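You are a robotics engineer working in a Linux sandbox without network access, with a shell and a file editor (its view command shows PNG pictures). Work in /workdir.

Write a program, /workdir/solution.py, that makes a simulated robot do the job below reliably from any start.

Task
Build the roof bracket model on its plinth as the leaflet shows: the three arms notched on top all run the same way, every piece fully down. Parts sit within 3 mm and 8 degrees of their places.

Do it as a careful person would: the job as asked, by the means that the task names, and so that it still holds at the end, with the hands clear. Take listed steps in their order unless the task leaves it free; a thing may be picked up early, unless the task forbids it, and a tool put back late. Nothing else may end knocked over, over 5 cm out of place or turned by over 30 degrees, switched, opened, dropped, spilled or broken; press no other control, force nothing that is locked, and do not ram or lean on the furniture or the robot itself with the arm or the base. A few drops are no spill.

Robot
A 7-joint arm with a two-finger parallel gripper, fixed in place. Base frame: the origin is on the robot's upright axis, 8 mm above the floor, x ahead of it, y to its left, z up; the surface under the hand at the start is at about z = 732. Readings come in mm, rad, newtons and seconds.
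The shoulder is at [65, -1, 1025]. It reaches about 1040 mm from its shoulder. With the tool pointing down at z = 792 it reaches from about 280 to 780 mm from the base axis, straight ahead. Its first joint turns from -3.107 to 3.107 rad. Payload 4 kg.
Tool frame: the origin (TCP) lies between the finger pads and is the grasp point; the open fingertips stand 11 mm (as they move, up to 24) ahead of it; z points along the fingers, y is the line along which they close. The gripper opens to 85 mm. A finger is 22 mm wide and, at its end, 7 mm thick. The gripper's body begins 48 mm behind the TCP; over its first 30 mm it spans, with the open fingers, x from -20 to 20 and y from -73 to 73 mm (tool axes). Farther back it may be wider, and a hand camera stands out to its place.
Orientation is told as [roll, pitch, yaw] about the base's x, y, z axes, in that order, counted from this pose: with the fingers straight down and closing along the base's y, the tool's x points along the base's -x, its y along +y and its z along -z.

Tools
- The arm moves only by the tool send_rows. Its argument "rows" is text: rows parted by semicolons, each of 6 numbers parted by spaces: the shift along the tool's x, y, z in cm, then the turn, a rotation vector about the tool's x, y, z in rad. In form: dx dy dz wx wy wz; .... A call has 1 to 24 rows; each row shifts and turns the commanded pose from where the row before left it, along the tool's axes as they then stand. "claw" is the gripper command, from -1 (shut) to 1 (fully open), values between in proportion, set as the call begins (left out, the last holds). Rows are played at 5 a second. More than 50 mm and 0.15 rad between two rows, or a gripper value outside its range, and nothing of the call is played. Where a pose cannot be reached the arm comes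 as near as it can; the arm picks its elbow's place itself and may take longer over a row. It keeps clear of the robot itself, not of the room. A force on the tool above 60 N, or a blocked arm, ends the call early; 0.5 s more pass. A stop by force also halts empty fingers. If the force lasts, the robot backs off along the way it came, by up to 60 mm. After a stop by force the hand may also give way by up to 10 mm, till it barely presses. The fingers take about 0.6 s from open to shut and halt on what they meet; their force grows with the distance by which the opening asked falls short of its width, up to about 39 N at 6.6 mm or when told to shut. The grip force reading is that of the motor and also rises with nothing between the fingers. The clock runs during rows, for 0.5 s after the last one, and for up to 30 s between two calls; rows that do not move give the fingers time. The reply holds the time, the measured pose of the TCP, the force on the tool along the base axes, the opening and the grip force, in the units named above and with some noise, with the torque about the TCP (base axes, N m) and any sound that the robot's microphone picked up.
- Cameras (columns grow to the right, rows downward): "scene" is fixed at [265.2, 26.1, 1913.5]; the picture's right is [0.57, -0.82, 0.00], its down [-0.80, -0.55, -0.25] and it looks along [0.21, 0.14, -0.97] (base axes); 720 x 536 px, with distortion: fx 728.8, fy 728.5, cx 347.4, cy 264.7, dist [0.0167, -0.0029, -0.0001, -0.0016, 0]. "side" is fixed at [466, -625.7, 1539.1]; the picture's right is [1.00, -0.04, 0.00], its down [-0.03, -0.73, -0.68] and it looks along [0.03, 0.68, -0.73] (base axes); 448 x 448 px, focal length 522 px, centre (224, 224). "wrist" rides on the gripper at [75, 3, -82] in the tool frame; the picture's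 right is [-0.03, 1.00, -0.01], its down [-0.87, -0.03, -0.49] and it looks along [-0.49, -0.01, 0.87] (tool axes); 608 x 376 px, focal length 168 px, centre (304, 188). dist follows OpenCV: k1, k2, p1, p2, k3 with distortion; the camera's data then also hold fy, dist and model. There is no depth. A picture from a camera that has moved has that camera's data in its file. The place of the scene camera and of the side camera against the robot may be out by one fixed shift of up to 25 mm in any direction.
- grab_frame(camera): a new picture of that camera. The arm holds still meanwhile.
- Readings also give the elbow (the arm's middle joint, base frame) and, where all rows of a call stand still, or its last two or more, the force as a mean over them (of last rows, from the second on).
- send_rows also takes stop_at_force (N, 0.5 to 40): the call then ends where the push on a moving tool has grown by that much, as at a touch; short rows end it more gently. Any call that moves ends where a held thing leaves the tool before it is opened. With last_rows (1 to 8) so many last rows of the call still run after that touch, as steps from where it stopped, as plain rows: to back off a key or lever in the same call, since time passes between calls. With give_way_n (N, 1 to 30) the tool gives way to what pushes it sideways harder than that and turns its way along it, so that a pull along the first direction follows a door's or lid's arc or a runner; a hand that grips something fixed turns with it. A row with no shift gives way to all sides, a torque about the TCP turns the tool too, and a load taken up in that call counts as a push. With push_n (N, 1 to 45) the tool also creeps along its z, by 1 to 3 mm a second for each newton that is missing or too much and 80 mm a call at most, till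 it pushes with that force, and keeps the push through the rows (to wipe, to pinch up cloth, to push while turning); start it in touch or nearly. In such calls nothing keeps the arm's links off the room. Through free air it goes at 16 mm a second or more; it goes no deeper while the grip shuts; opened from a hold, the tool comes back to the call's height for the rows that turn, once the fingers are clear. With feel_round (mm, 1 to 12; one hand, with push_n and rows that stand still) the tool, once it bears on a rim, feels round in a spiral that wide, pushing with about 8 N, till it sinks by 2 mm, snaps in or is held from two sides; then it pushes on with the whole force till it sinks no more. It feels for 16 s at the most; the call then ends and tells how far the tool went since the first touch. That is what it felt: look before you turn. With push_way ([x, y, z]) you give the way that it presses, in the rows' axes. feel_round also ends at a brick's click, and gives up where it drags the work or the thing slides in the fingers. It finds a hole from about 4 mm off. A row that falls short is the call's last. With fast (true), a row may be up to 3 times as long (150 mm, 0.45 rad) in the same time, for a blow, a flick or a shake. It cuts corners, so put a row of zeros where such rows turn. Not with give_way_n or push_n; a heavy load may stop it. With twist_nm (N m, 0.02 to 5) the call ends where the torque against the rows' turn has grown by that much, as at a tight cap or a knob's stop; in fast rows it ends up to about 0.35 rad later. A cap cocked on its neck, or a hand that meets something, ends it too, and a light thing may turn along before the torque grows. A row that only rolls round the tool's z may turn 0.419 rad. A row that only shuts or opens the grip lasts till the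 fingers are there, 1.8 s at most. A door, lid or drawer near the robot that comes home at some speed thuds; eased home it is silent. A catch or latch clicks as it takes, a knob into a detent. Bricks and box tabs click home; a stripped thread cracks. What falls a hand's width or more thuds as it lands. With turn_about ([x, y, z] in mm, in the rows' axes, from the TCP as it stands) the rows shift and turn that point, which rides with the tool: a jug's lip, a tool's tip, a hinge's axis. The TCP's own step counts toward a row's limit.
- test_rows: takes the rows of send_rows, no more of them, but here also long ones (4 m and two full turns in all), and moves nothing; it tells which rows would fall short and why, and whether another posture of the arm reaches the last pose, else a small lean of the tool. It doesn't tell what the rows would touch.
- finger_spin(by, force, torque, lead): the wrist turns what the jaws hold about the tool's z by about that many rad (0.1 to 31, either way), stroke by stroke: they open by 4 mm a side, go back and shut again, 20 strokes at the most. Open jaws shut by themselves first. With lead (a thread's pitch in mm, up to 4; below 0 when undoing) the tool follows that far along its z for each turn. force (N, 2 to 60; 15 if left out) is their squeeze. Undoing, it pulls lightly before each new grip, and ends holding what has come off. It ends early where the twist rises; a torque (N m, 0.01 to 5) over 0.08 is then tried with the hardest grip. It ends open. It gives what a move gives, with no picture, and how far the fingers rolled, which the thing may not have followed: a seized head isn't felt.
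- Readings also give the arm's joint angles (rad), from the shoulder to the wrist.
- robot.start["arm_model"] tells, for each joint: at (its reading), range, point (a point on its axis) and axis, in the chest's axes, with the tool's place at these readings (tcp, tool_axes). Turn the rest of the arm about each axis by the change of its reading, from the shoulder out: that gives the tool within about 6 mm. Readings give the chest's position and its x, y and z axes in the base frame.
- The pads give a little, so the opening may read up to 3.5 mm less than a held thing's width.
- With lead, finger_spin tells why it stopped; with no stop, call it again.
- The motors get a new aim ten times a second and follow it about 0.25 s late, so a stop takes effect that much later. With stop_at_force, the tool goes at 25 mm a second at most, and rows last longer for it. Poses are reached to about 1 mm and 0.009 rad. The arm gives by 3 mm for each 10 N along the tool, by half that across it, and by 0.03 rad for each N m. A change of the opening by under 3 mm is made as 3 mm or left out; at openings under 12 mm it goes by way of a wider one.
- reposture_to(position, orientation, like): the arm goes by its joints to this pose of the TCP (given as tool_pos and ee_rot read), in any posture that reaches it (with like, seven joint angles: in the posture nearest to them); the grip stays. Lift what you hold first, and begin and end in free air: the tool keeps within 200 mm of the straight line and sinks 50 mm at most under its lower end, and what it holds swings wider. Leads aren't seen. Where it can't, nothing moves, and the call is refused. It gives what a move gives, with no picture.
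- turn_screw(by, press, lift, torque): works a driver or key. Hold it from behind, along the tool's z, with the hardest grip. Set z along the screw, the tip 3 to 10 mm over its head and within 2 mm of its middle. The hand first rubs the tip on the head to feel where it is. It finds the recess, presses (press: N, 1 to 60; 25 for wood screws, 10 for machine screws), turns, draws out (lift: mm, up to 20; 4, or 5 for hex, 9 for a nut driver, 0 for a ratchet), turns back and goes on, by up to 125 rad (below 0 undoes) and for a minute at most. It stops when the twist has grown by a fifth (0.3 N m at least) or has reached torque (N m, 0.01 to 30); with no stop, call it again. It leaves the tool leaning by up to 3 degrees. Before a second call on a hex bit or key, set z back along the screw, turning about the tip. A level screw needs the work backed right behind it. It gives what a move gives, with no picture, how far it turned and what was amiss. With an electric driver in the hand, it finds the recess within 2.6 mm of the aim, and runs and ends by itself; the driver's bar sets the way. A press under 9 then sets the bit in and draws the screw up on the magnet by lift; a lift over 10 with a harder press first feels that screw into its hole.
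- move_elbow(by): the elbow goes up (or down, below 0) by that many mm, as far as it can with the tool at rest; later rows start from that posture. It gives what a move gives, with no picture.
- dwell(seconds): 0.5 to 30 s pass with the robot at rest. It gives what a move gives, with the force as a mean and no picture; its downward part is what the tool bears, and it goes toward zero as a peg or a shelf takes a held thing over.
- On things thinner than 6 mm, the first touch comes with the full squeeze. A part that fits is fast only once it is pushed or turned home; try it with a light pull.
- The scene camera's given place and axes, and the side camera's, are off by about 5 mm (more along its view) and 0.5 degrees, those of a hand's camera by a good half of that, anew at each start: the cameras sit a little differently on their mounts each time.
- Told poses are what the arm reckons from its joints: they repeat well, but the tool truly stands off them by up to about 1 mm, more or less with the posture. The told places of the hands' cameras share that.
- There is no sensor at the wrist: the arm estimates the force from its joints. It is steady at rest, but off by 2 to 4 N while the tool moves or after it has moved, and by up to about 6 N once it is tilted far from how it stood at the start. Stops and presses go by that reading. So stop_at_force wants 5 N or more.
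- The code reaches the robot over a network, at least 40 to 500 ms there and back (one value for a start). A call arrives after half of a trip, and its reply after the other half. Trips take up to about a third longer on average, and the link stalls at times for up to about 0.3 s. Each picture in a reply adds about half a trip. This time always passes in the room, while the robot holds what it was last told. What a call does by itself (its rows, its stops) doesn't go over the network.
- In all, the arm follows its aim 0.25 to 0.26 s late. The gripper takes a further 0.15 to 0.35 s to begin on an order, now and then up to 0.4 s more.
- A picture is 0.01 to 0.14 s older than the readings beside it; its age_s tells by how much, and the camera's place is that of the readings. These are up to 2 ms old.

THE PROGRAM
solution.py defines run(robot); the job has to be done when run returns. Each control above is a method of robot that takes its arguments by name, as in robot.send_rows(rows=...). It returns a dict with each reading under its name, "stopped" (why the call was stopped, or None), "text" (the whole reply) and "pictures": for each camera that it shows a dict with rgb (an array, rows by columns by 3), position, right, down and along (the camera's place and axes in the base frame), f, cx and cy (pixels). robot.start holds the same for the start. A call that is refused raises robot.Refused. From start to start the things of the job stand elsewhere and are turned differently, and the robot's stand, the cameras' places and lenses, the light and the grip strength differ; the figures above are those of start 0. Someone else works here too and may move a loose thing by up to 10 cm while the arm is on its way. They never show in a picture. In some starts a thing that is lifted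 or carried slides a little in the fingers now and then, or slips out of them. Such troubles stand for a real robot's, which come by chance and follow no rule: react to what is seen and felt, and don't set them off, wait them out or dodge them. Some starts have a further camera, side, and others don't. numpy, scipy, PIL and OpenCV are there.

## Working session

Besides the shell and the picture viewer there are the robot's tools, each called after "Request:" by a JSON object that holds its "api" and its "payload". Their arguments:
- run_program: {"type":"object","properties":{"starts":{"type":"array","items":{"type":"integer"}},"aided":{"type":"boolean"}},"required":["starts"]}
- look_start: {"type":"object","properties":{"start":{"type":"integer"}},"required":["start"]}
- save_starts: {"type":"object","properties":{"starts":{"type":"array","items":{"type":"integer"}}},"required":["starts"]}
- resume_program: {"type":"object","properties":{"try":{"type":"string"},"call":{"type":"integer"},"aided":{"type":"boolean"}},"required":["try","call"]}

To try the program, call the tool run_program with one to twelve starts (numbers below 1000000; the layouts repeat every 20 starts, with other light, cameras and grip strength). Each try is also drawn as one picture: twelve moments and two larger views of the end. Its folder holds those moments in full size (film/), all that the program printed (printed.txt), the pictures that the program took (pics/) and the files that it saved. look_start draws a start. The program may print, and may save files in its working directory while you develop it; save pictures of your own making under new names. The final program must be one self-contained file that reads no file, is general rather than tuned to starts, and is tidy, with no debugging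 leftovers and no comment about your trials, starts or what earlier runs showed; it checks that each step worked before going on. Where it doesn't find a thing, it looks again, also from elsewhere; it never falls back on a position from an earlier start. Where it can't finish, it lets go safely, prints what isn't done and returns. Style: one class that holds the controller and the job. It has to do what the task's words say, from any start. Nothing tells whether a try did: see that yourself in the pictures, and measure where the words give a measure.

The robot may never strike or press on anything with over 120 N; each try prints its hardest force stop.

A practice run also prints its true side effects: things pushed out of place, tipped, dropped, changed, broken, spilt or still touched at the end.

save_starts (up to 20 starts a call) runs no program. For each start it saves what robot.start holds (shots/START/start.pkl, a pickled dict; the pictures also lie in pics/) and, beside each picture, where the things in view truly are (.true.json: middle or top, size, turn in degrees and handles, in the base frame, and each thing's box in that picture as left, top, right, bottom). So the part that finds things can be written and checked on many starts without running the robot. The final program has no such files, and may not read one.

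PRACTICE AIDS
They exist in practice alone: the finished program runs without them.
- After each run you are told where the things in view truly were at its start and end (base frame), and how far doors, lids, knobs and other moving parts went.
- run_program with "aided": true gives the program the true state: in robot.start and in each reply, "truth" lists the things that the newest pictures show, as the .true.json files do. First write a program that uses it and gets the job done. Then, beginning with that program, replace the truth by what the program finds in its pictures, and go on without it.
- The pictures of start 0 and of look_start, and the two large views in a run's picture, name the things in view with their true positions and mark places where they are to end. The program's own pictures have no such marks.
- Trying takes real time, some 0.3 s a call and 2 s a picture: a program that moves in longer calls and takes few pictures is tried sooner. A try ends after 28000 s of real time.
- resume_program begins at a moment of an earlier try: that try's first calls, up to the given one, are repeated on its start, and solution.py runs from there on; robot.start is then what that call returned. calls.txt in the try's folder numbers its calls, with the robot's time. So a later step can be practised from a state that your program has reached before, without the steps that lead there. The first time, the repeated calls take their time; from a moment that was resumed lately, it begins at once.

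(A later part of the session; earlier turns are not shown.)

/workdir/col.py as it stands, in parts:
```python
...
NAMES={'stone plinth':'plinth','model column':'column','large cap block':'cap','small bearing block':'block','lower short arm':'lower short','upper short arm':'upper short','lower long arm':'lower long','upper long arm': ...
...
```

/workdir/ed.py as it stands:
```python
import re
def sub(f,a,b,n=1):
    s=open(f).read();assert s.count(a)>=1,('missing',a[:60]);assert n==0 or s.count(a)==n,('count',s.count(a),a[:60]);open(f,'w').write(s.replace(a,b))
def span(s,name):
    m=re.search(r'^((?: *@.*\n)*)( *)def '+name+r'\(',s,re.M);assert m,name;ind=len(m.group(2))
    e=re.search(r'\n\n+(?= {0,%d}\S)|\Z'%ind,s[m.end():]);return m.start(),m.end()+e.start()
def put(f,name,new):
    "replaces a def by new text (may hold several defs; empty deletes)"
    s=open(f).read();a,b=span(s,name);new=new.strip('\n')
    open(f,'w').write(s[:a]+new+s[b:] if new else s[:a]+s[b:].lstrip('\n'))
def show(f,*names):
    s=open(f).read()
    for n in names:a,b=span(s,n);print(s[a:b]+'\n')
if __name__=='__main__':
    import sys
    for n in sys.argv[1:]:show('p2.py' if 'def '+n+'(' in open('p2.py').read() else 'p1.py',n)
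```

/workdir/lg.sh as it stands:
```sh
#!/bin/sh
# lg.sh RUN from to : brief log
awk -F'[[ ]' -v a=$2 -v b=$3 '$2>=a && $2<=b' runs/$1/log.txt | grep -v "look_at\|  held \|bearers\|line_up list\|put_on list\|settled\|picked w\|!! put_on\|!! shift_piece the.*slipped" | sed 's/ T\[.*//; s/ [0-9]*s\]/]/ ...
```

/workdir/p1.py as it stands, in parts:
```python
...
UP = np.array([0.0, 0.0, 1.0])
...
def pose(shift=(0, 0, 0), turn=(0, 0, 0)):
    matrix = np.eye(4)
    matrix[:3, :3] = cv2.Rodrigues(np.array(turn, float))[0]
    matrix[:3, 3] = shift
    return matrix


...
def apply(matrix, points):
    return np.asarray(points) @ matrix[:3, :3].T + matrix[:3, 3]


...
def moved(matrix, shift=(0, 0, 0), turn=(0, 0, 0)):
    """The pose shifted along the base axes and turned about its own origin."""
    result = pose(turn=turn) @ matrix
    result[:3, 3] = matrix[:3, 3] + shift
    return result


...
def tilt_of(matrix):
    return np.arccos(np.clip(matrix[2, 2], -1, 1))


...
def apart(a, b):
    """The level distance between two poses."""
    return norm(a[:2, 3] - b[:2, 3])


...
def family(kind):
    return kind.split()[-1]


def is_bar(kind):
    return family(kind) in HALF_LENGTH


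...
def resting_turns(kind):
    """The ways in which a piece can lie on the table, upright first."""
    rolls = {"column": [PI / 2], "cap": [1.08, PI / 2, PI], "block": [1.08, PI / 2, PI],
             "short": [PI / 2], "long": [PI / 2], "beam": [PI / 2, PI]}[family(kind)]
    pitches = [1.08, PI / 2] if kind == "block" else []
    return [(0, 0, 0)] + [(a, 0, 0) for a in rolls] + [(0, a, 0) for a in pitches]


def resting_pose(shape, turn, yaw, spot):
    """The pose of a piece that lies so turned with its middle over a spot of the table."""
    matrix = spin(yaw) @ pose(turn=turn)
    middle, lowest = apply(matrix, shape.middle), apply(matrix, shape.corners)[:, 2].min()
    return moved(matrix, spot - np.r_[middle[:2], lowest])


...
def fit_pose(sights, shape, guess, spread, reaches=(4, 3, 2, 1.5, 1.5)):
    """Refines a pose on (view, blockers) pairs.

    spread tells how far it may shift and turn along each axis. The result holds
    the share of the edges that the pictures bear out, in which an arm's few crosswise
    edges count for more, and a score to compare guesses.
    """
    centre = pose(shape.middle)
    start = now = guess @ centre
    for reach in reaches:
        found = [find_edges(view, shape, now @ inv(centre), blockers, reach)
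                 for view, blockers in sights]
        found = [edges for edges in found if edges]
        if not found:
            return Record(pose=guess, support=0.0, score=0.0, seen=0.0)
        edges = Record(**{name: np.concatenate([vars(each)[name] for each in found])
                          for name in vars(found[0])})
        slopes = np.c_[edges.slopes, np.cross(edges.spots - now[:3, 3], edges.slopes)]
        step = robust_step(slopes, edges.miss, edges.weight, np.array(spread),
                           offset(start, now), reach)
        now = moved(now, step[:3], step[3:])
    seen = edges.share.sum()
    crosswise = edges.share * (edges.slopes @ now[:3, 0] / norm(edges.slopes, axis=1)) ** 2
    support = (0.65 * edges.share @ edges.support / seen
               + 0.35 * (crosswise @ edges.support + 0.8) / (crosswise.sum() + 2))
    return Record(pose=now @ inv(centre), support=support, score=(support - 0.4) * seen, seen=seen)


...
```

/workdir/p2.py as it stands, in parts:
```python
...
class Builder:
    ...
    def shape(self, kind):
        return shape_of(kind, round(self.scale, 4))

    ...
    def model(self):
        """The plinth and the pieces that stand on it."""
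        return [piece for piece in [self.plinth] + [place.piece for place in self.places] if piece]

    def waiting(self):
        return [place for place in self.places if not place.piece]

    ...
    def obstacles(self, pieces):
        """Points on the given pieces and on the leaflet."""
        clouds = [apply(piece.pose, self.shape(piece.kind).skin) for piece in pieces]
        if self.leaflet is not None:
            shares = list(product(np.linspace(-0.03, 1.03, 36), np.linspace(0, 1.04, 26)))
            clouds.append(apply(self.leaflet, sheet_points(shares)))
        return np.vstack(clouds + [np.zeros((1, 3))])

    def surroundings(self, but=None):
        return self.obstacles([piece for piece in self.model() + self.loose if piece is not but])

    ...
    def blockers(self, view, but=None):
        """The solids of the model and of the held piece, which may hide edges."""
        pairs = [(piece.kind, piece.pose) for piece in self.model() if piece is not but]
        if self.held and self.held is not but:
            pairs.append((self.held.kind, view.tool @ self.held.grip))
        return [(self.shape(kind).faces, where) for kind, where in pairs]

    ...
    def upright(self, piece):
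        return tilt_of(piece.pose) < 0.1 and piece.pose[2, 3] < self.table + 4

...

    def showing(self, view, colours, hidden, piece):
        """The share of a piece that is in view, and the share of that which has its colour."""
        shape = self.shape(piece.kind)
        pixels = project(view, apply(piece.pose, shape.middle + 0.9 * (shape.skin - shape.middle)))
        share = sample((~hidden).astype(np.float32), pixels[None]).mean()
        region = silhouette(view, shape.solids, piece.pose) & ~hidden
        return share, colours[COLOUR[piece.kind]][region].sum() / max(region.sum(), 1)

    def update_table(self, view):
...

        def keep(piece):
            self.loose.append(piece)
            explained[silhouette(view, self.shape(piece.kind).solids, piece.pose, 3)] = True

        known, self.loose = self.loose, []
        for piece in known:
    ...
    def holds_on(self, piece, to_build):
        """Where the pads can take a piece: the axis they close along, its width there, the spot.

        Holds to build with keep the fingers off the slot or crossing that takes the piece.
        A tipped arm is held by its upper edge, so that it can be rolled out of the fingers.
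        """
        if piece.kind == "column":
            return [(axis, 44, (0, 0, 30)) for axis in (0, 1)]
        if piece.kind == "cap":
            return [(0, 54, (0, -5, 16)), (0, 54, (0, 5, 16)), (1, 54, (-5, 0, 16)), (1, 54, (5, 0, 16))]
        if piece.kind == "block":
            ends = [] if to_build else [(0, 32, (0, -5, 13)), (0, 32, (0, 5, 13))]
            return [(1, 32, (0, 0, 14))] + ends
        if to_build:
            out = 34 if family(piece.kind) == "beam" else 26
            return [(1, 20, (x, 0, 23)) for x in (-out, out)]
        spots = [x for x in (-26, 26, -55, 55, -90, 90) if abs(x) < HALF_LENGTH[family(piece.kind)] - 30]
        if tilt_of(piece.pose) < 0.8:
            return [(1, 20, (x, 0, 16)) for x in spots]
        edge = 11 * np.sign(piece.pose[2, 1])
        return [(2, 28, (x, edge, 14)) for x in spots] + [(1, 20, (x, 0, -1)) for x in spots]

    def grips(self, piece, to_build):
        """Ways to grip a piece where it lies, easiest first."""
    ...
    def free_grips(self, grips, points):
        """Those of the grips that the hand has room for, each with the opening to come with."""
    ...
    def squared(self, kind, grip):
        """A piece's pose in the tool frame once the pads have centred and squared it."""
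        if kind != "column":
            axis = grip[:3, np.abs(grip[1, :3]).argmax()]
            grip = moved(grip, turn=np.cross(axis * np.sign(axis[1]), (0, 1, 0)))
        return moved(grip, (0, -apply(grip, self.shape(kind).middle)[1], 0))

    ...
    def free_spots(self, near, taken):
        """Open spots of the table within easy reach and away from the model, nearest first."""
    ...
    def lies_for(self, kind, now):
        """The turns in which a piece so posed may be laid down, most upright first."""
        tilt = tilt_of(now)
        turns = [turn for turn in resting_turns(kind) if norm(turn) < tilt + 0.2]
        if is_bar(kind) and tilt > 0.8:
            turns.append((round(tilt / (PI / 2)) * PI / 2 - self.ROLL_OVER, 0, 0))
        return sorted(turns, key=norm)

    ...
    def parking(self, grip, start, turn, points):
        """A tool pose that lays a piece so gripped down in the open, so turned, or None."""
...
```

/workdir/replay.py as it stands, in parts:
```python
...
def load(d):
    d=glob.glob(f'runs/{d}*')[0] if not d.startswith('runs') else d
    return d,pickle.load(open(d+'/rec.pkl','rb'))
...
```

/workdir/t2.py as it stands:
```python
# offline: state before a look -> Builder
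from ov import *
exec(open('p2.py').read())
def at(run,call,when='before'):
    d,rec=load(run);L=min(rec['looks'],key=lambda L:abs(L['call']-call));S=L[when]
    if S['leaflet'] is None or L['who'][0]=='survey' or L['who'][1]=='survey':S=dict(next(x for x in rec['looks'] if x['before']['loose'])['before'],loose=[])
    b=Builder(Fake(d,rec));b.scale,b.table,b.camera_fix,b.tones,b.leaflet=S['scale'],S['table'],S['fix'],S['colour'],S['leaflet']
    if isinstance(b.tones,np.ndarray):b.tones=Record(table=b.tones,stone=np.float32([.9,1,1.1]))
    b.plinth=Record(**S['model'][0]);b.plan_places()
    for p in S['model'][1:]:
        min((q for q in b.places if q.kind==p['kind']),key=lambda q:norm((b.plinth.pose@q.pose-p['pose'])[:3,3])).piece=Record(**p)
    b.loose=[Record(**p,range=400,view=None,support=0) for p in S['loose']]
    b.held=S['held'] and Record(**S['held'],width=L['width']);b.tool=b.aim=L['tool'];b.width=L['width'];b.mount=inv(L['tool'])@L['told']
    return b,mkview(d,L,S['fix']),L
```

```bash
cd /workdir && for s in 0 3; do tail -n7 runs/s01_start$s/log.txt | cut -c1-130; done; tail -n1 runs/s01_start[12]/printed.txt; sed -n 12p runs/s01_start1/printed.txt; ./lg.sh s01_start3 72 160 120 24
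```

```text
[470 679s]   STOP force [355.7, 297.1, 768.8] [0, 0, 0]
[473 685s]   SQUARED
[476 688s]   look_at [334.7 317.9 750. ]
[478 691s] pick lower long(334.7,317.8,732.0 y90.0 t0.0) lower long(334.7,342.5,770.5 y90.0 t180.0)
[481 695s] not picked
[481 695s] look_at [774.   66.9 748.7]
[485 705s] END cpu 84.68 looks 151
[516 740s] search
[529 756s] look_at [544.9 376.1 767.9]
[531 759s] look_at [ 637.  -414.1  767.9]
[534 767s] search
[547 783s] look_at [544.9 376.1 767.9]
[549 786s] look_at [ 637.  -414.1  767.9]
[553 797s] END cpu 108.32 looks 184
==> runs/s01_start1/printed.txt <==
Not built: block, block, block, block, lower beam, upper beam.

==> runs/s01_start2/printed.txt <==
Not built: block, block, block, block, lower beam, upper beam.
Setback: the hand can't get at the block.
[72]   STOP the held thing left the tool [668.9, 11.7, 890.1] [0, 0, 0]
[72]   !! line_up the cap slipped out of the fingers
[72] check_model
[78] search
[84] shift_piece cap(673.1,-1.0,783.2 y16.4 t180.0)
[84]  pick cap(673.1,-1.0,783.2 y16.4 t180.0) cap(672.0,-1.3,779.4 y-163.6 t154.3)
[95]  set_down
[99]   STOP force [472.3, -305.3, 779.2] [0, 0, 0]
[99]   at release [-154.50 -305.25 29.15 | -40.96 83.08 40.97]
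[104] shift_piece cap(470.9,-308.9,778.2 y-82.0 t90.0)
[104]  pick cap(470.9,-308.9,778.2 y-82.0 t90.0) cap(480.0,-286.9,797.0 y67.5 t154.3)
[115]  set_down
[118]   STOP force [464.1, -306.3, 772.6] [0, 0, 0]
[118]   at release [-144.03 -291.67 -0.12 | 0.00 -0.00 30.00]
[123] pick cap(477.5,-293.0,749.0 y45.0 t0.0) cap(481.3,-296.8,777.6 y-45.0 t180.0)
[146]  STOP force [546.2, 27.4, 871.6] [0, 0, 0]
[146]  at release [-0.00 0.01 94.14 | 0.00 -0.00 90.00]
[150]  inspected [-0.02 -0.02 -0.01 | 0.00 0.00 0.06] nominal z 93.94
[150] pick lower short(681.1,197.0,749.0 y95.0 t0.0) lower short(683.5,169.0,790.3 y95.0 t180.0)
```

```bash
cd /workdir && python3 - <<'E'
from ed import *
f='p2.py'
sub('p1.py',"    return Record(pose=now @ inv(centre), support=support, score=(support - 0.4) * seen, seen=seen)","""    return Record(pose=now @ inv(centre), support=support, seen=seen,
                  score=(edges.share + crosswise) @ (edges.support - 0.35))""")
sub(f,'''        def keep(piece):
            self.loose.append(piece)
''','''        def keep(piece):
            if piece.view is view and is_bar(piece.kind) and self.upright(piece):
                piece.kind = self.lower_or_upper(view, piece)
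            self.loose.append(piece)
''')
sub(f,'''    def showing(self''','''    def lower_or_upper(self, view, piece):
        """An upright arm's kind, told by whether the picture shows a notch in its top."""
        sights, spread = [(view, self.blockers(view))], (1, 1, 0.1, 1e-3, 1e-3, 0.01)
        return max(("lower " + family(piece.kind), "upper " + family(piece.kind)), key=lambda kind:
                   fit_pose(sights, self.shape(kind), piece.pose, spread, (1.5, 1.5)).score)

    def showing(self''')
sub(f,'''        return moved(grip, (0, -apply(grip, self.shape(kind).middle)[1], 0))''','''        return moved(grip, (0, -apply(grip, 14 * self.scale * UP)[1], 0))''')
E
cat > /tmp/a.py <<'E'
import sys;sys.path.insert(0,'.')
from t2 import *
from col import NAMES
for run in sys.argv[1:]:
    d,rec=load(run);out=[];far=[]
    for L in rec['looks']:
        if L['who'][1]!='sight_from_above':continue
        b,v,_=at(run,L['call'],'before')
        for t in L['truth']:
            k=NAMES.get(t['name'],'x')
            if not is_bar(k) or t['centre'][2]>b.table+25 or t['tilt']>3:continue
            P=pose([*t['centre'][:2],b.table],np.radians(t['yaw'])*UP)
            if apart(P,v.tool)>170:continue
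            S=[(v,b.blockers(v))];f=fit_pose(S,b.shape(k),P,(3,3,.3,.002,.002,.05))
            if f.seen<80:continue
            sc=[fit_pose(S,b.shape(x+family(k)),f.pose,(1,1,.1,1e-3,1e-3,.01),(1.5,1.5)).score for x in('lower ','upper ')]
            (out if apart(P,v.tool)<60 else far).append(f"{k[0]}{sc[0]-sc[1]:+.0f}")
    print(run,*out,'|',*far)
E
python3 /tmp/a.py 016_start1 016_start2 016_start4 012_start0 s01_start3
```

```text
016_start1 u-14 l+18 u-12 l+17 u-7 l+15 | l+29 u-30
016_start2 l+20 u-17 u-20 u-18 u-17 l+15 u-17 l+25 | u-37 l+0 l+19
016_start4 l+15 u-11 l+18 u-12 l+13 | l+19 l+20 l+24 l+21 l+26 l+23 l+27 l+27 l+18
012_start0 |
s01_start3 l+22 l+19 u-24 l+13 | l+21 u-59 u-45
```

```bash
cd /workdir && python3 - <<'E'
from ed import *
f='p2.py'
put(f,'lower_or_upper','''
    def lower_or_upper(self, view, piece):
        """An upright arm's kind, told by whether the picture shows a notch in its top."""
        scores = {place.kind: fit_pose([(view, self.blockers(view))], self.shape(place.kind),
                                       piece.pose, (1, 1, 0.1, 1e-3, 1e-3, 0.01), (1.5, 1.5)).score
                  for place in self.waiting() if family(place.kind) == family(piece.kind)}
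        return max(scores, key=lambda kind: scores[kind] + 3 * (kind == piece.kind),
                   default=piece.kind)
''')
sub(f,'''            ends = [] if to_build else [(0, 32, (0, -5, 13)), (0, 32, (0, 5, 13))]
            return [(1, 32, (0, 0, 14))] + ends''','''            height = 14 if tilt_of(piece.pose) < 2.4 else 8
            ends = [] if to_build else [(0, 32, (0, y, height - 1)) for y in (-5, 5)]
            return [(1, 32, (0, 0, height))] + ends''')
sub('t2.py',"    return b,","    b.half_view=L['centre'][1]/L['focal'];X=b.obstacles(b.model()+b.loose);b.table_outline=ConvexHull(X[X[:,2]<b.table+10,:2]).equations\n    return b,")
E
cat > t3.py <<'E'
from t2 import *
import time
for run in('016_start4','016_start2'):
  b,v,_=at(run,50);b.held=None;X=b.surroundings();spot=max(b.free_spots(b.plinth.pose[:3,3],X),key=lambda s:norm(X[:,:2]-s[:2],axis=1).min())
  for k in('column','cap','block','lower short','upper long','lower beam'):
    o=[]
    for t in resting_turns(k)[1:]:
      for yaw in(0,1.5,3,4.5):
        p=Record(kind=k,pose=resting_pose(b.shape(k),t,yaw,spot));grips=list(b.free_grips(b.grips(p,False),X));r='FAIL%d'%len(grips)
        for turn,grip in product(b.lies_for(k,p.pose),grips):
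            held=Record(kind=k,width=grip.width,grip=b.squared(k,grip.grip));tool=b.parking(held,grip.tool,turn,X)
            if tool is not None:r=f"{norm(turn):.1f}({180-np.degrees(tilt_of(grip.tool)):.0f},{180-np.degrees(tilt_of(tool)):.0f})";break
        o.append(f"{'xy'[t[0]==0]}{norm(t):.1f}>{r}")
    print(k,*dict.fromkeys(o))
E
time python3 t3.py
```

```text
column x1.6>0.0(26,64) x1.6>0.0(31,66)
cap x1.1>0.0(0,62) x1.1>0.0(13,49) x1.6>0.0(26,64) x1.6>0.0(31,64) x3.1>1.6(26,64)
block x1.1>0.0(19,43) x1.1>0.0(9,55) x1.6>0.0(26,64) x1.6>0.0(31,64) x3.1>1.6(26,64) y1.1>0.0(13,49) y1.6>0.0(26,64) y1.6>0.0(31,64)
lower short x1.6>0.9(0,41)
upper long x1.6>0.9(0,41)
lower beam x1.6>0.9(0,41) x3.1>2.4(0,41)
column x1.6>0.0(26,64) x1.6>0.0(28,65)
cap x1.1>0.0(0,62) x1.6>0.0(26,64) x1.6>0.0(28,64) x3.1>1.6(26,64)
block x1.1>0.0(6,55) x1.6>0.0(26,64) x1.6>0.0(28,64) x3.1>1.6(26,64) y1.1>0.0(0,62) y1.6>0.0(26,64) y1.6>0.0(28,64)
lower short x1.6>0.9(0,41)
upper long x1.6>0.9(0,41)
lower beam x1.6>0.9(0,41) x3.1>2.4(0,41)
real	2m13.265s
user	2m13.344s
sys	0m0.057s
```

```bash
cd /workdir && ls && cat mk.sh && wc -l p1.py p2.py hooks.py dev.py
```

```text
__pycache__
batch.sh
calls.py
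col.py
dev.py
e1.py
e2.py
e3.py
ed.py
geo1.py
geo2.py
geo3.py
hooks.py
lab.py
lg.sh
m.py
mk.sh
mont.py
ov.py
p1.py
p2.py
pics
replay.py
runs
score.py
shots
show.py
show2.py
show3.py
sim.py
solution.py
start0
t1.py
t2.py
t3.py
v
vis0.py
xlib.py
#!/bin/sh
# builds solution.py; "final" leaves out the harness
cd /workdir
if [ "$1" = final ]; then cat p1.py p2.py > solution.py; else
{ cat p1.py p2.py; echo; echo "HOOKS = r'''"; cat hooks.py $1; echo "'''"; cat dev.py; } > solution.py; fi
python3 -m py_compile solution.py
  493 p1.py
 1206 p2.py
   49 hooks.py
   87 dev.py
 1835 total
```

```bash
cd /workdir && cat p1.py
```

```text
"""Builds the roof bracket model on its plinth.

The hand camera finds every piece by fitting a model of its shape to the edges in
the pictures. Each piece is measured on the table, in the fingers and against
what it is to rest on, is lowered by touch, and is checked before the next one.
Lengths are in mm, angles in rad; a pose is a 4 x 4 matrix in the base frame.
"""
from functools import lru_cache
from itertools import product
from types import SimpleNamespace as Record

import cv2
import numpy as np
from numpy.linalg import inv, norm
from scipy.spatial import ConvexHull
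from scipy.spatial.transform import Rotation

PI = np.pi
UP = np.array([0.0, 0.0, 1.0])
TABLE_GUESS = 735.0
FULL_OPEN = 85.0

# The kit at scale 1. A piece's origin is the middle of its underside; x runs along
# an arm and along a block's slot.
RED, GREEN, BLUE, ORANGE, STONE, TABLE = range(6)
COLOUR = {"plinth": STONE, "column": RED, "cap": ORANGE, "block": ORANGE,
          "lower short": BLUE, "upper short": BLUE, "lower long": GREEN,
          "upper long": GREEN, "lower beam": RED, "upper beam": RED}
HALF_LENGTH = {"short": 62.0, "long": 94.0, "beam": 124.0}
PEG_AT = {"short": 48.0, "long": 80.0}
SEAT = {"plinth": 32.0, "column": 55.0, "cap": 20.0, "block": 13.0,
        "short": 28.0, "long": 28.0}
SINK = {"column": 10.0, "cap": 10.0, "block": 7.0, "short": 12.0, "long": 9.0, "beam": 9.0}

# The leaflet's sheet, its lean, and its drawings as shares of its width and height.
SHEET = np.array([420.0, 297.0])
SHEET_LEAN = 0.58
DRAWINGS = [(u, v) for u in (.12, .31, .5, .69, .88) for v in (.44, .72)] + [
    (.12, .15), (.405, .15), (.79, .15)]
BLANKS = [(u, v) for u in (.215, .405, .595, .785) for v in (.4, .68)] + [
    (u, v) for u in (.26, .55, .65, .93) for v in (.08, .18)]


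# ---------------------------------------------------------------- poses

def pose(shift=(0, 0, 0), turn=(0, 0, 0)):
    matrix = np.eye(4)
    matrix[:3, :3] = cv2.Rodrigues(np.array(turn, float))[0]
    matrix[:3, 3] = shift
    return matrix


def spin(angle):
    return pose(turn=(0, 0, angle))


def apply(matrix, points):
    return np.asarray(points) @ matrix[:3, :3].T + matrix[:3, 3]


def offset(start, end):
    """The shift and the turn, along the base axes, from one pose to another."""
    turn = Rotation.from_matrix(end[:3, :3] @ start[:3, :3].T).as_rotvec()
    return np.r_[end[:3, 3] - start[:3, 3], turn]


def moved(matrix, shift=(0, 0, 0), turn=(0, 0, 0)):
    """The pose shifted along the base axes and turned about its own origin."""
    result = pose(turn=turn) @ matrix
    result[:3, 3] = matrix[:3, 3] + shift
    return result


def wrap(angle, period=2 * PI):
    return (angle + period / 2) % period - period / 2


def yaw_of(matrix):
    return np.arctan2(matrix[1, 0], matrix[0, 0])


def tilt_of(matrix):
    return np.arccos(np.clip(matrix[2, 2], -1, 1))


def heading(angle):
    return np.array([np.cos(angle), np.sin(angle), 0.0])


def apart(a, b):
    """The level distance between two poses."""
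    return norm(a[:2, 3] - b[:2, 3])


# ---------------------------------------------------------------- shapes

def family(kind):
    return kind.split()[-1]


def is_bar(kind):
    return family(kind) in HALF_LENGTH


def symmetry(kind):
    """The smallest turn about its upright axis that leaves a piece looking the same."""
    return PI if kind == "block" or is_bar(kind) else PI / 2


def box(xs, ys, zs):
    return np.array(list(product(xs, ys, zs)), float)


def squares(*levels):
    return np.vstack([box((-half, half), (-half, half), [z]) for half, z in levels])


def rings(*levels, sides=32, x=0):
    return np.array([radius * heading(2 * PI * i / sides) + (x, 0, z)
                     for radius, z in levels for i in range(sides)])


def solids_of(kind):
    """A piece as convex solids, each given by its corners."""
    if kind == "plinth":
        return [squares((70, 0), (70, 22.7)), rings((34.1, 22.7), (34.1, 31.8)),
                squares((6.9, 31.8), (6.9, 41))]
    if kind == "column":
        return [rings((22, 0), (22, 42), (21, 48), (19.5, 54.9)),
                squares((6.9, 54.9), (6.9, 64))]
    if kind == "cap":
        return [squares((20, 0), (22.3, 6.5)), squares((22.3, 6.5), (27, 13), (27, 19.9))] + [
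            box((10.7 * a, 26.8 * a), (10.7 * b, 26.8 * b), (19.9, 31.7))
            for a, b in product((-1, 1), repeat=2)]
    if kind == "block":
        return [squares((11.5, 0), (12.7, 4.5)), squares((12.7, 4.5), (16, 8.5), (16, 13))] + [
            box((-15.7, 15.7), (10.7 * a, 15.8 * a), (13, 21.5)) for a in (-1, 1)]
    half, sides, top = HALF_LENGTH[family(kind)], (-9.85, 9.85), 27.7
    curve = [(0, 17), (2.5, 10.5), (8, 4.8), (16, 1.7), (26, 0)]
    if family(kind) == "beam":
        curve = [(0, 10), (10, 0)]
    outline = [(10.9, 0), (10.9, top), (half, top)] + [(half - x, z) for x, z in curve]
    solids = [np.array([(a * x, y, z) for x, z in outline for y in sides]) for a in (-1, 1)]
    solids.append(box((-10.9, 10.9), sides, (0, 13.5) if "lower" in kind else (14.3, top)))
    if family(kind) in PEG_AT:
        solids += [rings((3, top), (3, 33.8), (1.7, 35), sides=12, x=a * PEG_AT[family(kind)])
                   for a in (-1, 1)]
    return solids


def faces_of(solid):
    return np.unique(ConvexHull(solid).equations.round(6), axis=0)


def edge_samples(solid):
    """Rows of point, step along the edge, and the normals of the two faces that meet there."""
    hull, rows = ConvexHull(solid), []
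    for face, corner in product(range(len(hull.simplices)), range(3)):
        other = hull.neighbors[face, corner]
        first, second = hull.equations[face, :3], hull.equations[other, :3]
        if other > face and first @ second < 0.9999:
            a, b = solid[np.delete(hull.simplices[face], corner)]
            count = max(1, round(norm(b - a) / 1.5))
            step = (b - a) / count
            rows += [(a + (i + 0.5) * step, step, first, second) for i in range(count)]
    return np.array(rows)


def box_skin(low, high, spacing):
    """Points that cover the surface of a box."""
    grid = box(*(np.linspace(a, b, int((b - a) / spacing) + 2) for a, b in zip(low, high)))
    return grid[(np.isclose(grid, low) | np.isclose(grid, high)).any(1)]


@lru_cache(maxsize=64)
def shape_of(kind, scale):
    """A piece's solids, bounds and edges, without the seams where its solids join."""
    solids = [solid * scale for solid in solids_of(kind)]
    faces = [faces_of(solid) for solid in solids]
    edges = []
    for own, solid in zip(faces, solids):
        rows = edge_samples(solid)
        out = rows[:, 2] + rows[:, 3]
        out /= norm(out, axis=1, keepdims=True)
        side = np.cross(rows[:, 1] / norm(rows[:, 1], axis=1, keepdims=True), out)
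        free = np.ones(len(rows), bool)
        for angle, other in product(np.linspace(-2, 2, 6), faces):
            if other is not own:
                probe = rows[:, 0] + 0.3 * (np.cos(angle) * out + np.sin(angle) * side)
                free &= (probe @ other[:, :3].T + other[:, 3]).max(1) > 0
        edges.append(np.concatenate([rows, out[:, None]], axis=1)[free])
    corners = np.vstack(solids)
    low, high = corners.min(0), corners.max(0)
    skin = np.vstack([box_skin(part.min(0), part.max(0), 7)
                      for part in (solids if kind == "plinth" else [corners])])
    return Record(solids=solids, faces=faces, edges=np.vstack(edges), corners=corners, skin=skin,
                  low=low, high=high, middle=(low + high) / 2, radius=norm(high - low) / 2)


def largest_shift(shape, start, end):
    return norm(apply(start, shape.corners) - apply(end, shape.corners), axis=1).max()


def resting_turns(kind):
    """The ways in which a piece can lie on the table, upright first."""
    rolls = {"column": [PI / 2], "cap": [1.08, PI / 2, PI], "block": [1.08, PI / 2, PI],
             "short": [PI / 2], "long": [PI / 2], "beam": [PI / 2, PI]}[family(kind)]
    pitches = [1.08, PI / 2] if kind == "block" else []
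    return [(0, 0, 0)] + [(a, 0, 0) for a in rolls] + [(0, a, 0) for a in pitches]


def resting_pose(shape, turn, yaw, spot):
    """The pose of a piece that lies so turned with its middle over a spot of the table."""
    matrix = spin(yaw) @ pose(turn=turn)
    middle, lowest = apply(matrix, shape.middle), apply(matrix, shape.corners)[:, 2].min()
    return moved(matrix, spot - np.r_[middle[:2], lowest])


def tip_ahead(width):
    """How far the fingertips stand ahead of the TCP at an opening."""
    return np.sqrt(57.15 ** 2 - (width / 2 - 4.9) ** 2) - 32.4


def hand_boxes(width, margin=0.0):
    """The hand as (low, high) corners in the tool frame; all but the fingers get the margin."""
    tip, half = tip_ahead(width), width / 2
    fingers = [((-11, half, tip - 8), (11, half + 8.5, tip)),
               ((-11, half, tip - 40), (11, half + 15, tip - 8))]
    links = [((-20, half - 3, -78), (20, min(half + 38, 73), tip - 42))]
    body = [((-38, -66, -100), (38, 66, -50)), ((-42, -42, -350), (42, 42, -100)),
            ((-85, -52, -205), (0, 52, -150)), ((45, -27, -120), (104, 27, -68))]
    grow = np.array([[-margin], [margin]])
    side = np.concatenate([fingers, links + grow])
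    return np.concatenate([side, np.sort(side * (1, -1, 1), axis=1), body + grow])


@lru_cache(maxsize=32)
def hand_faces(width):
    """The parts of the hand that can hide things from its camera."""
    return [faces_of(box(*zip(low - 1, high + 1))) for low, high in hand_boxes(width)[:7]]


def box_distance(points, low, high):
    return norm(np.maximum(np.maximum(low - points, points - high), 0), axis=1).min(initial=99)


def sheet_points(shares):
    """Points of the leaflet, from the middle of its foot; x leads away from the reader."""
    across, up = ((np.array(shares) - (0.5, 0)) * SHEET).T
    return np.c_[up * np.sin(SHEET_LEAN), -across, up * np.cos(SHEET_LEAN)]


# ---------------------------------------------------------------- pictures

def project(view, points):
    local = apply(inv(view.camera), points)
    return view.focal * local[..., :2] / np.maximum(local[..., 2:], 5) + view.centre


def onto_level(view, pixels, height):
    """Where the rays of pixels meet a level plane."""
    flat = (np.asarray(pixels) - view.centre) / view.focal
    rays = flat @ view.camera[:3, :2].T + view.camera[:3, 2]
    eye = view.camera[:3, 3]
    return eye + rays * (height - eye[2]) / np.minimum(rays[..., 2:], -0.05)


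def in_picture(view, pixels, border=3):
    return ((pixels > border) & (pixels < np.array(view.rgb.shape[1::-1]) - 1 - border)).all(-1)


def sample(image, pixels, method=cv2.INTER_LINEAR):
    """The image's values at a two-dimensional array of pixels; zero outside."""
    return cv2.remap(image, np.clip(pixels, -9, 9999).astype(np.float32), None, method)


def shadowed(solids_faces, points, eye):
    """Which points one of the convex solids hides from the eye."""
    hidden = np.zeros(len(points), bool)
    for faces in solids_faces:
        near, far = points @ faces[:, :3].T + faces[:, 3], faces[:, :3] @ eye + faces[:, 3]
        cut = near / (near - far + 1e-12)
        enter = np.where(near > 0, np.where(far < 0, cut, 2), 0).max(1)
        leave = np.where((near <= 0) & (far > 0), cut, 1).min(1)
        hidden |= enter < leave
    return hidden


def fill(size, outlines):
    mask = np.zeros(size, np.uint8)
    for outline in outlines:
        corners = np.round(np.clip(outline, -5000, 5000) * 8).astype(np.int32)
        cv2.fillConvexPoly(mask, cv2.convexHull(corners), 1, shift=3)
    return mask


def silhouette(view, solids, where, grow=0):
    mask = fill(view.rgb.shape[:2], [project(view, apply(where, solid)) for solid in solids])
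    return cv2.dilate(mask, np.ones((2 * grow + 1,) * 2, np.uint8)) > 0


def hand_mask(view):
    rows, columns = view.rgb.shape[:2]
    grid = np.stack(np.meshgrid(np.arange(1.5, columns, 4), np.arange(1.5, rows, 4)), -1)
    flat = (grid.reshape(-1, 2) - view.centre) / view.focal
    mount = inv(view.tool) @ view.camera
    far = apply(mount, 300 * np.c_[flat, np.ones(len(flat))])
    mask = shadowed(hand_faces(round(view.width)), far, mount[:3, 3]).reshape(grid.shape[:2])
    return cv2.resize(mask.astype(np.float32), (columns, rows)) > 0.3


def contrast_of(rgb):
    """The picture at a standard exposure, with colour counting for more than shade."""
    grey = rgb.mean(2, keepdims=True)
    image = (rgb - 0.6 * grey) * 190 / max(np.percentile(grey, 75), 90)
    return cv2.GaussianBlur(image.astype(np.float32), (0, 0), 0.6)


def hue_and_strength(image):
    red, green, blue = np.moveaxis(image, 2, 0)
    warm, yellow = red - (green + blue) / 2, 0.866 * (green - blue)
    hue = (np.degrees(np.arctan2(yellow, warm)) + 70) % 360 - 70
    return hue, np.hypot(warm, yellow) / (image.max(2) + 0.05)


def ramp(values, none, full):
    return np.clip((values - none) / (full - none), 0, 1)


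def colour_maps(view, tones):
    """How much each pixel has of each colour.

    Colours are judged against the tones of the table and the stone, so that a cast drops out.
    """
    image = cv2.GaussianBlur(view.rgb.astype(np.float32), (0, 0), 0.8) / tones.table
    hue, strength = hue_and_strength(image)
    cool_hue, cool_strength = hue_and_strength(image / tones.stone)
    border = np.clip(42 * strength, 17, 28)
    return np.array([(hue < border + 2) * ramp(strength, 0.06, 0.24),
                     (abs(hue - 147) < 52) * ramp(strength, 0.06, 0.2),
                     (abs(cool_hue - 235) < 40) * ramp(cool_strength, 0.08, 0.24),
                     (abs(hue - border - 23) < 25) * ramp(strength, 0.14, 0.26),
                     (abs(hue - 225) < 55) * (strength > 0.045) * ramp(image[..., 0], 1.1, 0.6),
                     (strength < 0.13) & (image.max(2) > 0.35)], np.float32)


def surrounded(mask, background, share):
    """Those patches of a mask that have such a share of background round them."""
    count, labels = cv2.connectedComponents(mask.astype(np.uint8))
    rim = cv2.dilate(labels.astype(np.float32), np.ones((9, 9)))[~mask].astype(int)
    enough = np.bincount(rim, background[~mask], count) > share * np.bincount(rim, minlength=count)
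    return mask & enough[labels]


def match_outline(view, evidence, shape, guesses, reach):
    """Slides each guessed pose over the table to where it covers the most evidence."""
    cell, eye = max(1.0, shape.radius / 45), view.camera[:3, 3]
    middle = apply(guesses[0], shape.middle)
    half, slack = int(1.5 * shape.radius / cell), int(reach / cell)
    steps = np.arange(-half - slack, half + slack + 1) * cell
    level = middle + np.stack(np.meshgrid(steps, steps, [0]), -1)[:, :, 0]
    ground = sample(evidence, project(view, level))
    results = []
    for guess in guesses:
        rays = [apply(guess, solid) - eye for solid in shape.solids]
        flat = [eye + ray * (middle[2] - eye[2]) / ray[:, 2:] - middle for ray in rays]
        template = fill((2 * half + 1,) * 2, [points[:, :2] / cell + half for points in flat])
        scores = cv2.matchTemplate(ground, template.astype(np.float32), cv2.TM_CCORR)
        _, score, _, spot = cv2.minMaxLoc(scores)
        shift = np.r_[(np.array(spot) - slack) * cell, 0]
        results.append(Record(pose=moved(guess, shift), fill=score / template.sum(),
                              cover=score * (cell / (eye[2] - middle[2])) ** 2))
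    return results


def find_edges(view, shape, where, blockers, reach):
    """Pairs the visible edges of a piece with the picture's edges within reach (pixels).

    Gives the points, their misses in pixels, the slopes of those misses per mm of
    shift, a weight for each and how well the picture bears each out (0 to 1).
    """
    eye = view.camera[:3, 3]
    points, steps, first, second, out = shape.edges.transpose(1, 0, 2)
    sight = apply(inv(where), eye) - points
    facing = ((sight * first).sum(1) > 0).astype(int) + ((sight * second).sum(1) > 0)
    keep = np.flatnonzero((facing == 1) | ((facing == 2) & ((first * second).sum(1) < 0.6)))
    keep = keep[in_picture(view, project(view, apply(where, points[keep])), reach + 3)]
    hand = (hand_faces(round(view.width)), view.tool)
    for faces, place in [(shape.faces, where), hand] + blockers:
        back = inv(place)
        lifted = apply(back @ where, points[keep] + 0.1 * out[keep])
        keep = keep[~shadowed(faces, lifted, apply(back, eye))]
    if len(keep) < 8:
        return None
    spots = apply(where, points[keep])
    pixels = project(view, spots)
    along = project(view, apply(where, points[keep] + steps[keep])) - pixels
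    length = norm(along, axis=1) + 1e-9
    along /= length[:, None]
    across = along[:, ::-1] * (1, -1)

    taps = np.arange(-reach - 1, reach + 1.1, 0.5)
    lines = pixels[:, None] + taps[:, None] * across[:, None]
    profile = sum(sample(view.contrast, lines + side * along[:, None], cv2.INTER_CUBIC)
                  for side in (-0.8, 0, 0.8)) / 3
    change = norm(profile[:, 2:] - profile[:, :-2], axis=2)
    before, here, after, taps = change[:, :-2], change[:, 1:-1], change[:, 2:], taps[2:-2]
    peaks = here * ((here >= before) & (here > after))
    best = np.arange(len(keep)), (peaks * np.exp(-(taps / reach) ** 2)).argmax(1)
    fine = (before - after)[best] / np.minimum((before - 2 * here + after)[best], -1e-6)
    miss = taps[best[1]] + 0.25 * np.clip(fine, -1, 1)
    clear = np.clip(peaks[best] / 6, 0, 1) ** 2

    local = apply(inv(view.camera), spots)
    slopes = np.c_[across, -(across * local[:, :2]).sum(1) / local[:, 2]]
    slopes = (slopes * view.focal / local[:, 2:]) @ view.camera[:3, :3].T
    share = np.minimum(length / 2, 1) * np.where(facing[keep] == 1, 1, 0.4)
    return Record(spots=spots, miss=miss, slopes=slopes, weight=share * clear, share=share,
                  support=clear * np.exp(-(miss / 0.9) ** 2))


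def robust_step(slopes, miss, weight, spread, drift, reach):
    """A least-squares step that ignores outliers and holds drift to about spread."""
    slopes, step = slopes * spread, np.zeros(len(spread))
    for _ in range(6):
        trust = weight / (1 + ((miss - slopes @ step) / (0.35 * reach)) ** 2) ** 2
        step = np.linalg.solve((slopes.T * trust) @ slopes + np.eye(len(spread)),
                               (slopes.T * trust) @ miss - drift / spread)
    return step * spread


def fit_pose(sights, shape, guess, spread, reaches=(4, 3, 2, 1.5, 1.5)):
    """Refines a pose on (view, blockers) pairs.

    spread tells how far it may shift and turn along each axis. The result holds
    the share of the edges that the pictures bear out, in which an arm's few crosswise
    edges count for more, and a score to compare guesses.
    """
    centre = pose(shape.middle)
    start = now = guess @ centre
    for reach in reaches:
        found = [find_edges(view, shape, now @ inv(centre), blockers, reach)
                 for view, blockers in sights]
        found = [edges for edges in found if edges]
        if not found:
            return Record(pose=guess, support=0.0, score=0.0, seen=0.0)
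        edges = Record(**{name: np.concatenate([vars(each)[name] for each in found])
                          for name in vars(found[0])})
        slopes = np.c_[edges.slopes, np.cross(edges.spots - now[:3, 3], edges.slopes)]
        step = robust_step(slopes, edges.miss, edges.weight, np.array(spread),
                           offset(start, now), reach)
        now = moved(now, step[:3], step[3:])
    seen = edges.share.sum()
    crosswise = edges.share * (edges.slopes @ now[:3, 0] / norm(edges.slopes, axis=1)) ** 2
    support = (0.65 * edges.share @ edges.support / seen
               + 0.35 * (crosswise @ edges.support + 0.8) / (crosswise.sum() + 2))
    return Record(pose=now @ inv(centre), support=support, seen=seen,
                  score=(edges.share + crosswise) @ (edges.support - 0.35))


def search_pose(sights, evidence, shape, guess, spread):
    """Finds a piece that may be anywhere within spread of a guess, turned in any way.

    Scattered poses climb towards the evidence of the views; their edges then decide.
    """
    random, spread = np.random.default_rng(0), np.array(spread, float)
    centre = guess @ pose(shape.middle)
    points = 0.96 * (random.choice(shape.edges[:, 0], 120) - shape.middle)

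    def rate(states, blur):
        turns = Rotation.from_rotvec(states[:, 3:]).as_matrix() @ centre[:3, :3]
        clouds = points @ turns.transpose(0, 2, 1) + centre[:3, 3] + states[:, None, :3]
        total = 0
        for (view, _), image in zip(sights, evidence):
            pixels = project(view, clouds)
            u, v = (pixels - pixels.mean(1, keepdims=True)).T
            extent = abs((u * u).mean(0) * (v * v).mean(0) - (u * v).mean(0) ** 2) ** 0.25
            total += extent * sample(cv2.GaussianBlur(image, (0, 0), blur), pixels).mean(1)
        return total

    states = random.uniform(-1, 1, (12000, 6)) * spread
    states = states[np.argsort(-rate(states, 5))[:48]]
    stride = np.minimum(spread / 2, (12, 12, 12, 0.3, 0.3, 0.3))
    for size in 0.85 ** np.arange(16):
        trials = states + size * stride * random.normal(size=(40, *states.shape))
        trials = np.concatenate([[states], np.clip(trials[1:], -spread, spread)])
        best = rate(trials.reshape(-1, 6), 0.7 + 3 * size).reshape(40, -1).argmax(0)
        states = trials[best, np.arange(len(states))]
    starts = [moved(centre, state[:3], state[3:]) @ pose(-shape.middle) for state in states]
    fits = [fit_pose(sights, shape, start, stride, (4, 3, 2)) for start in starts]
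    fits = [fit_pose(sights, shape, fit.pose, stride)
            for fit in sorted(fits, key=lambda fit: -fit.score)[:8]]
    return max(fits, key=lambda fit: fit.score)
```

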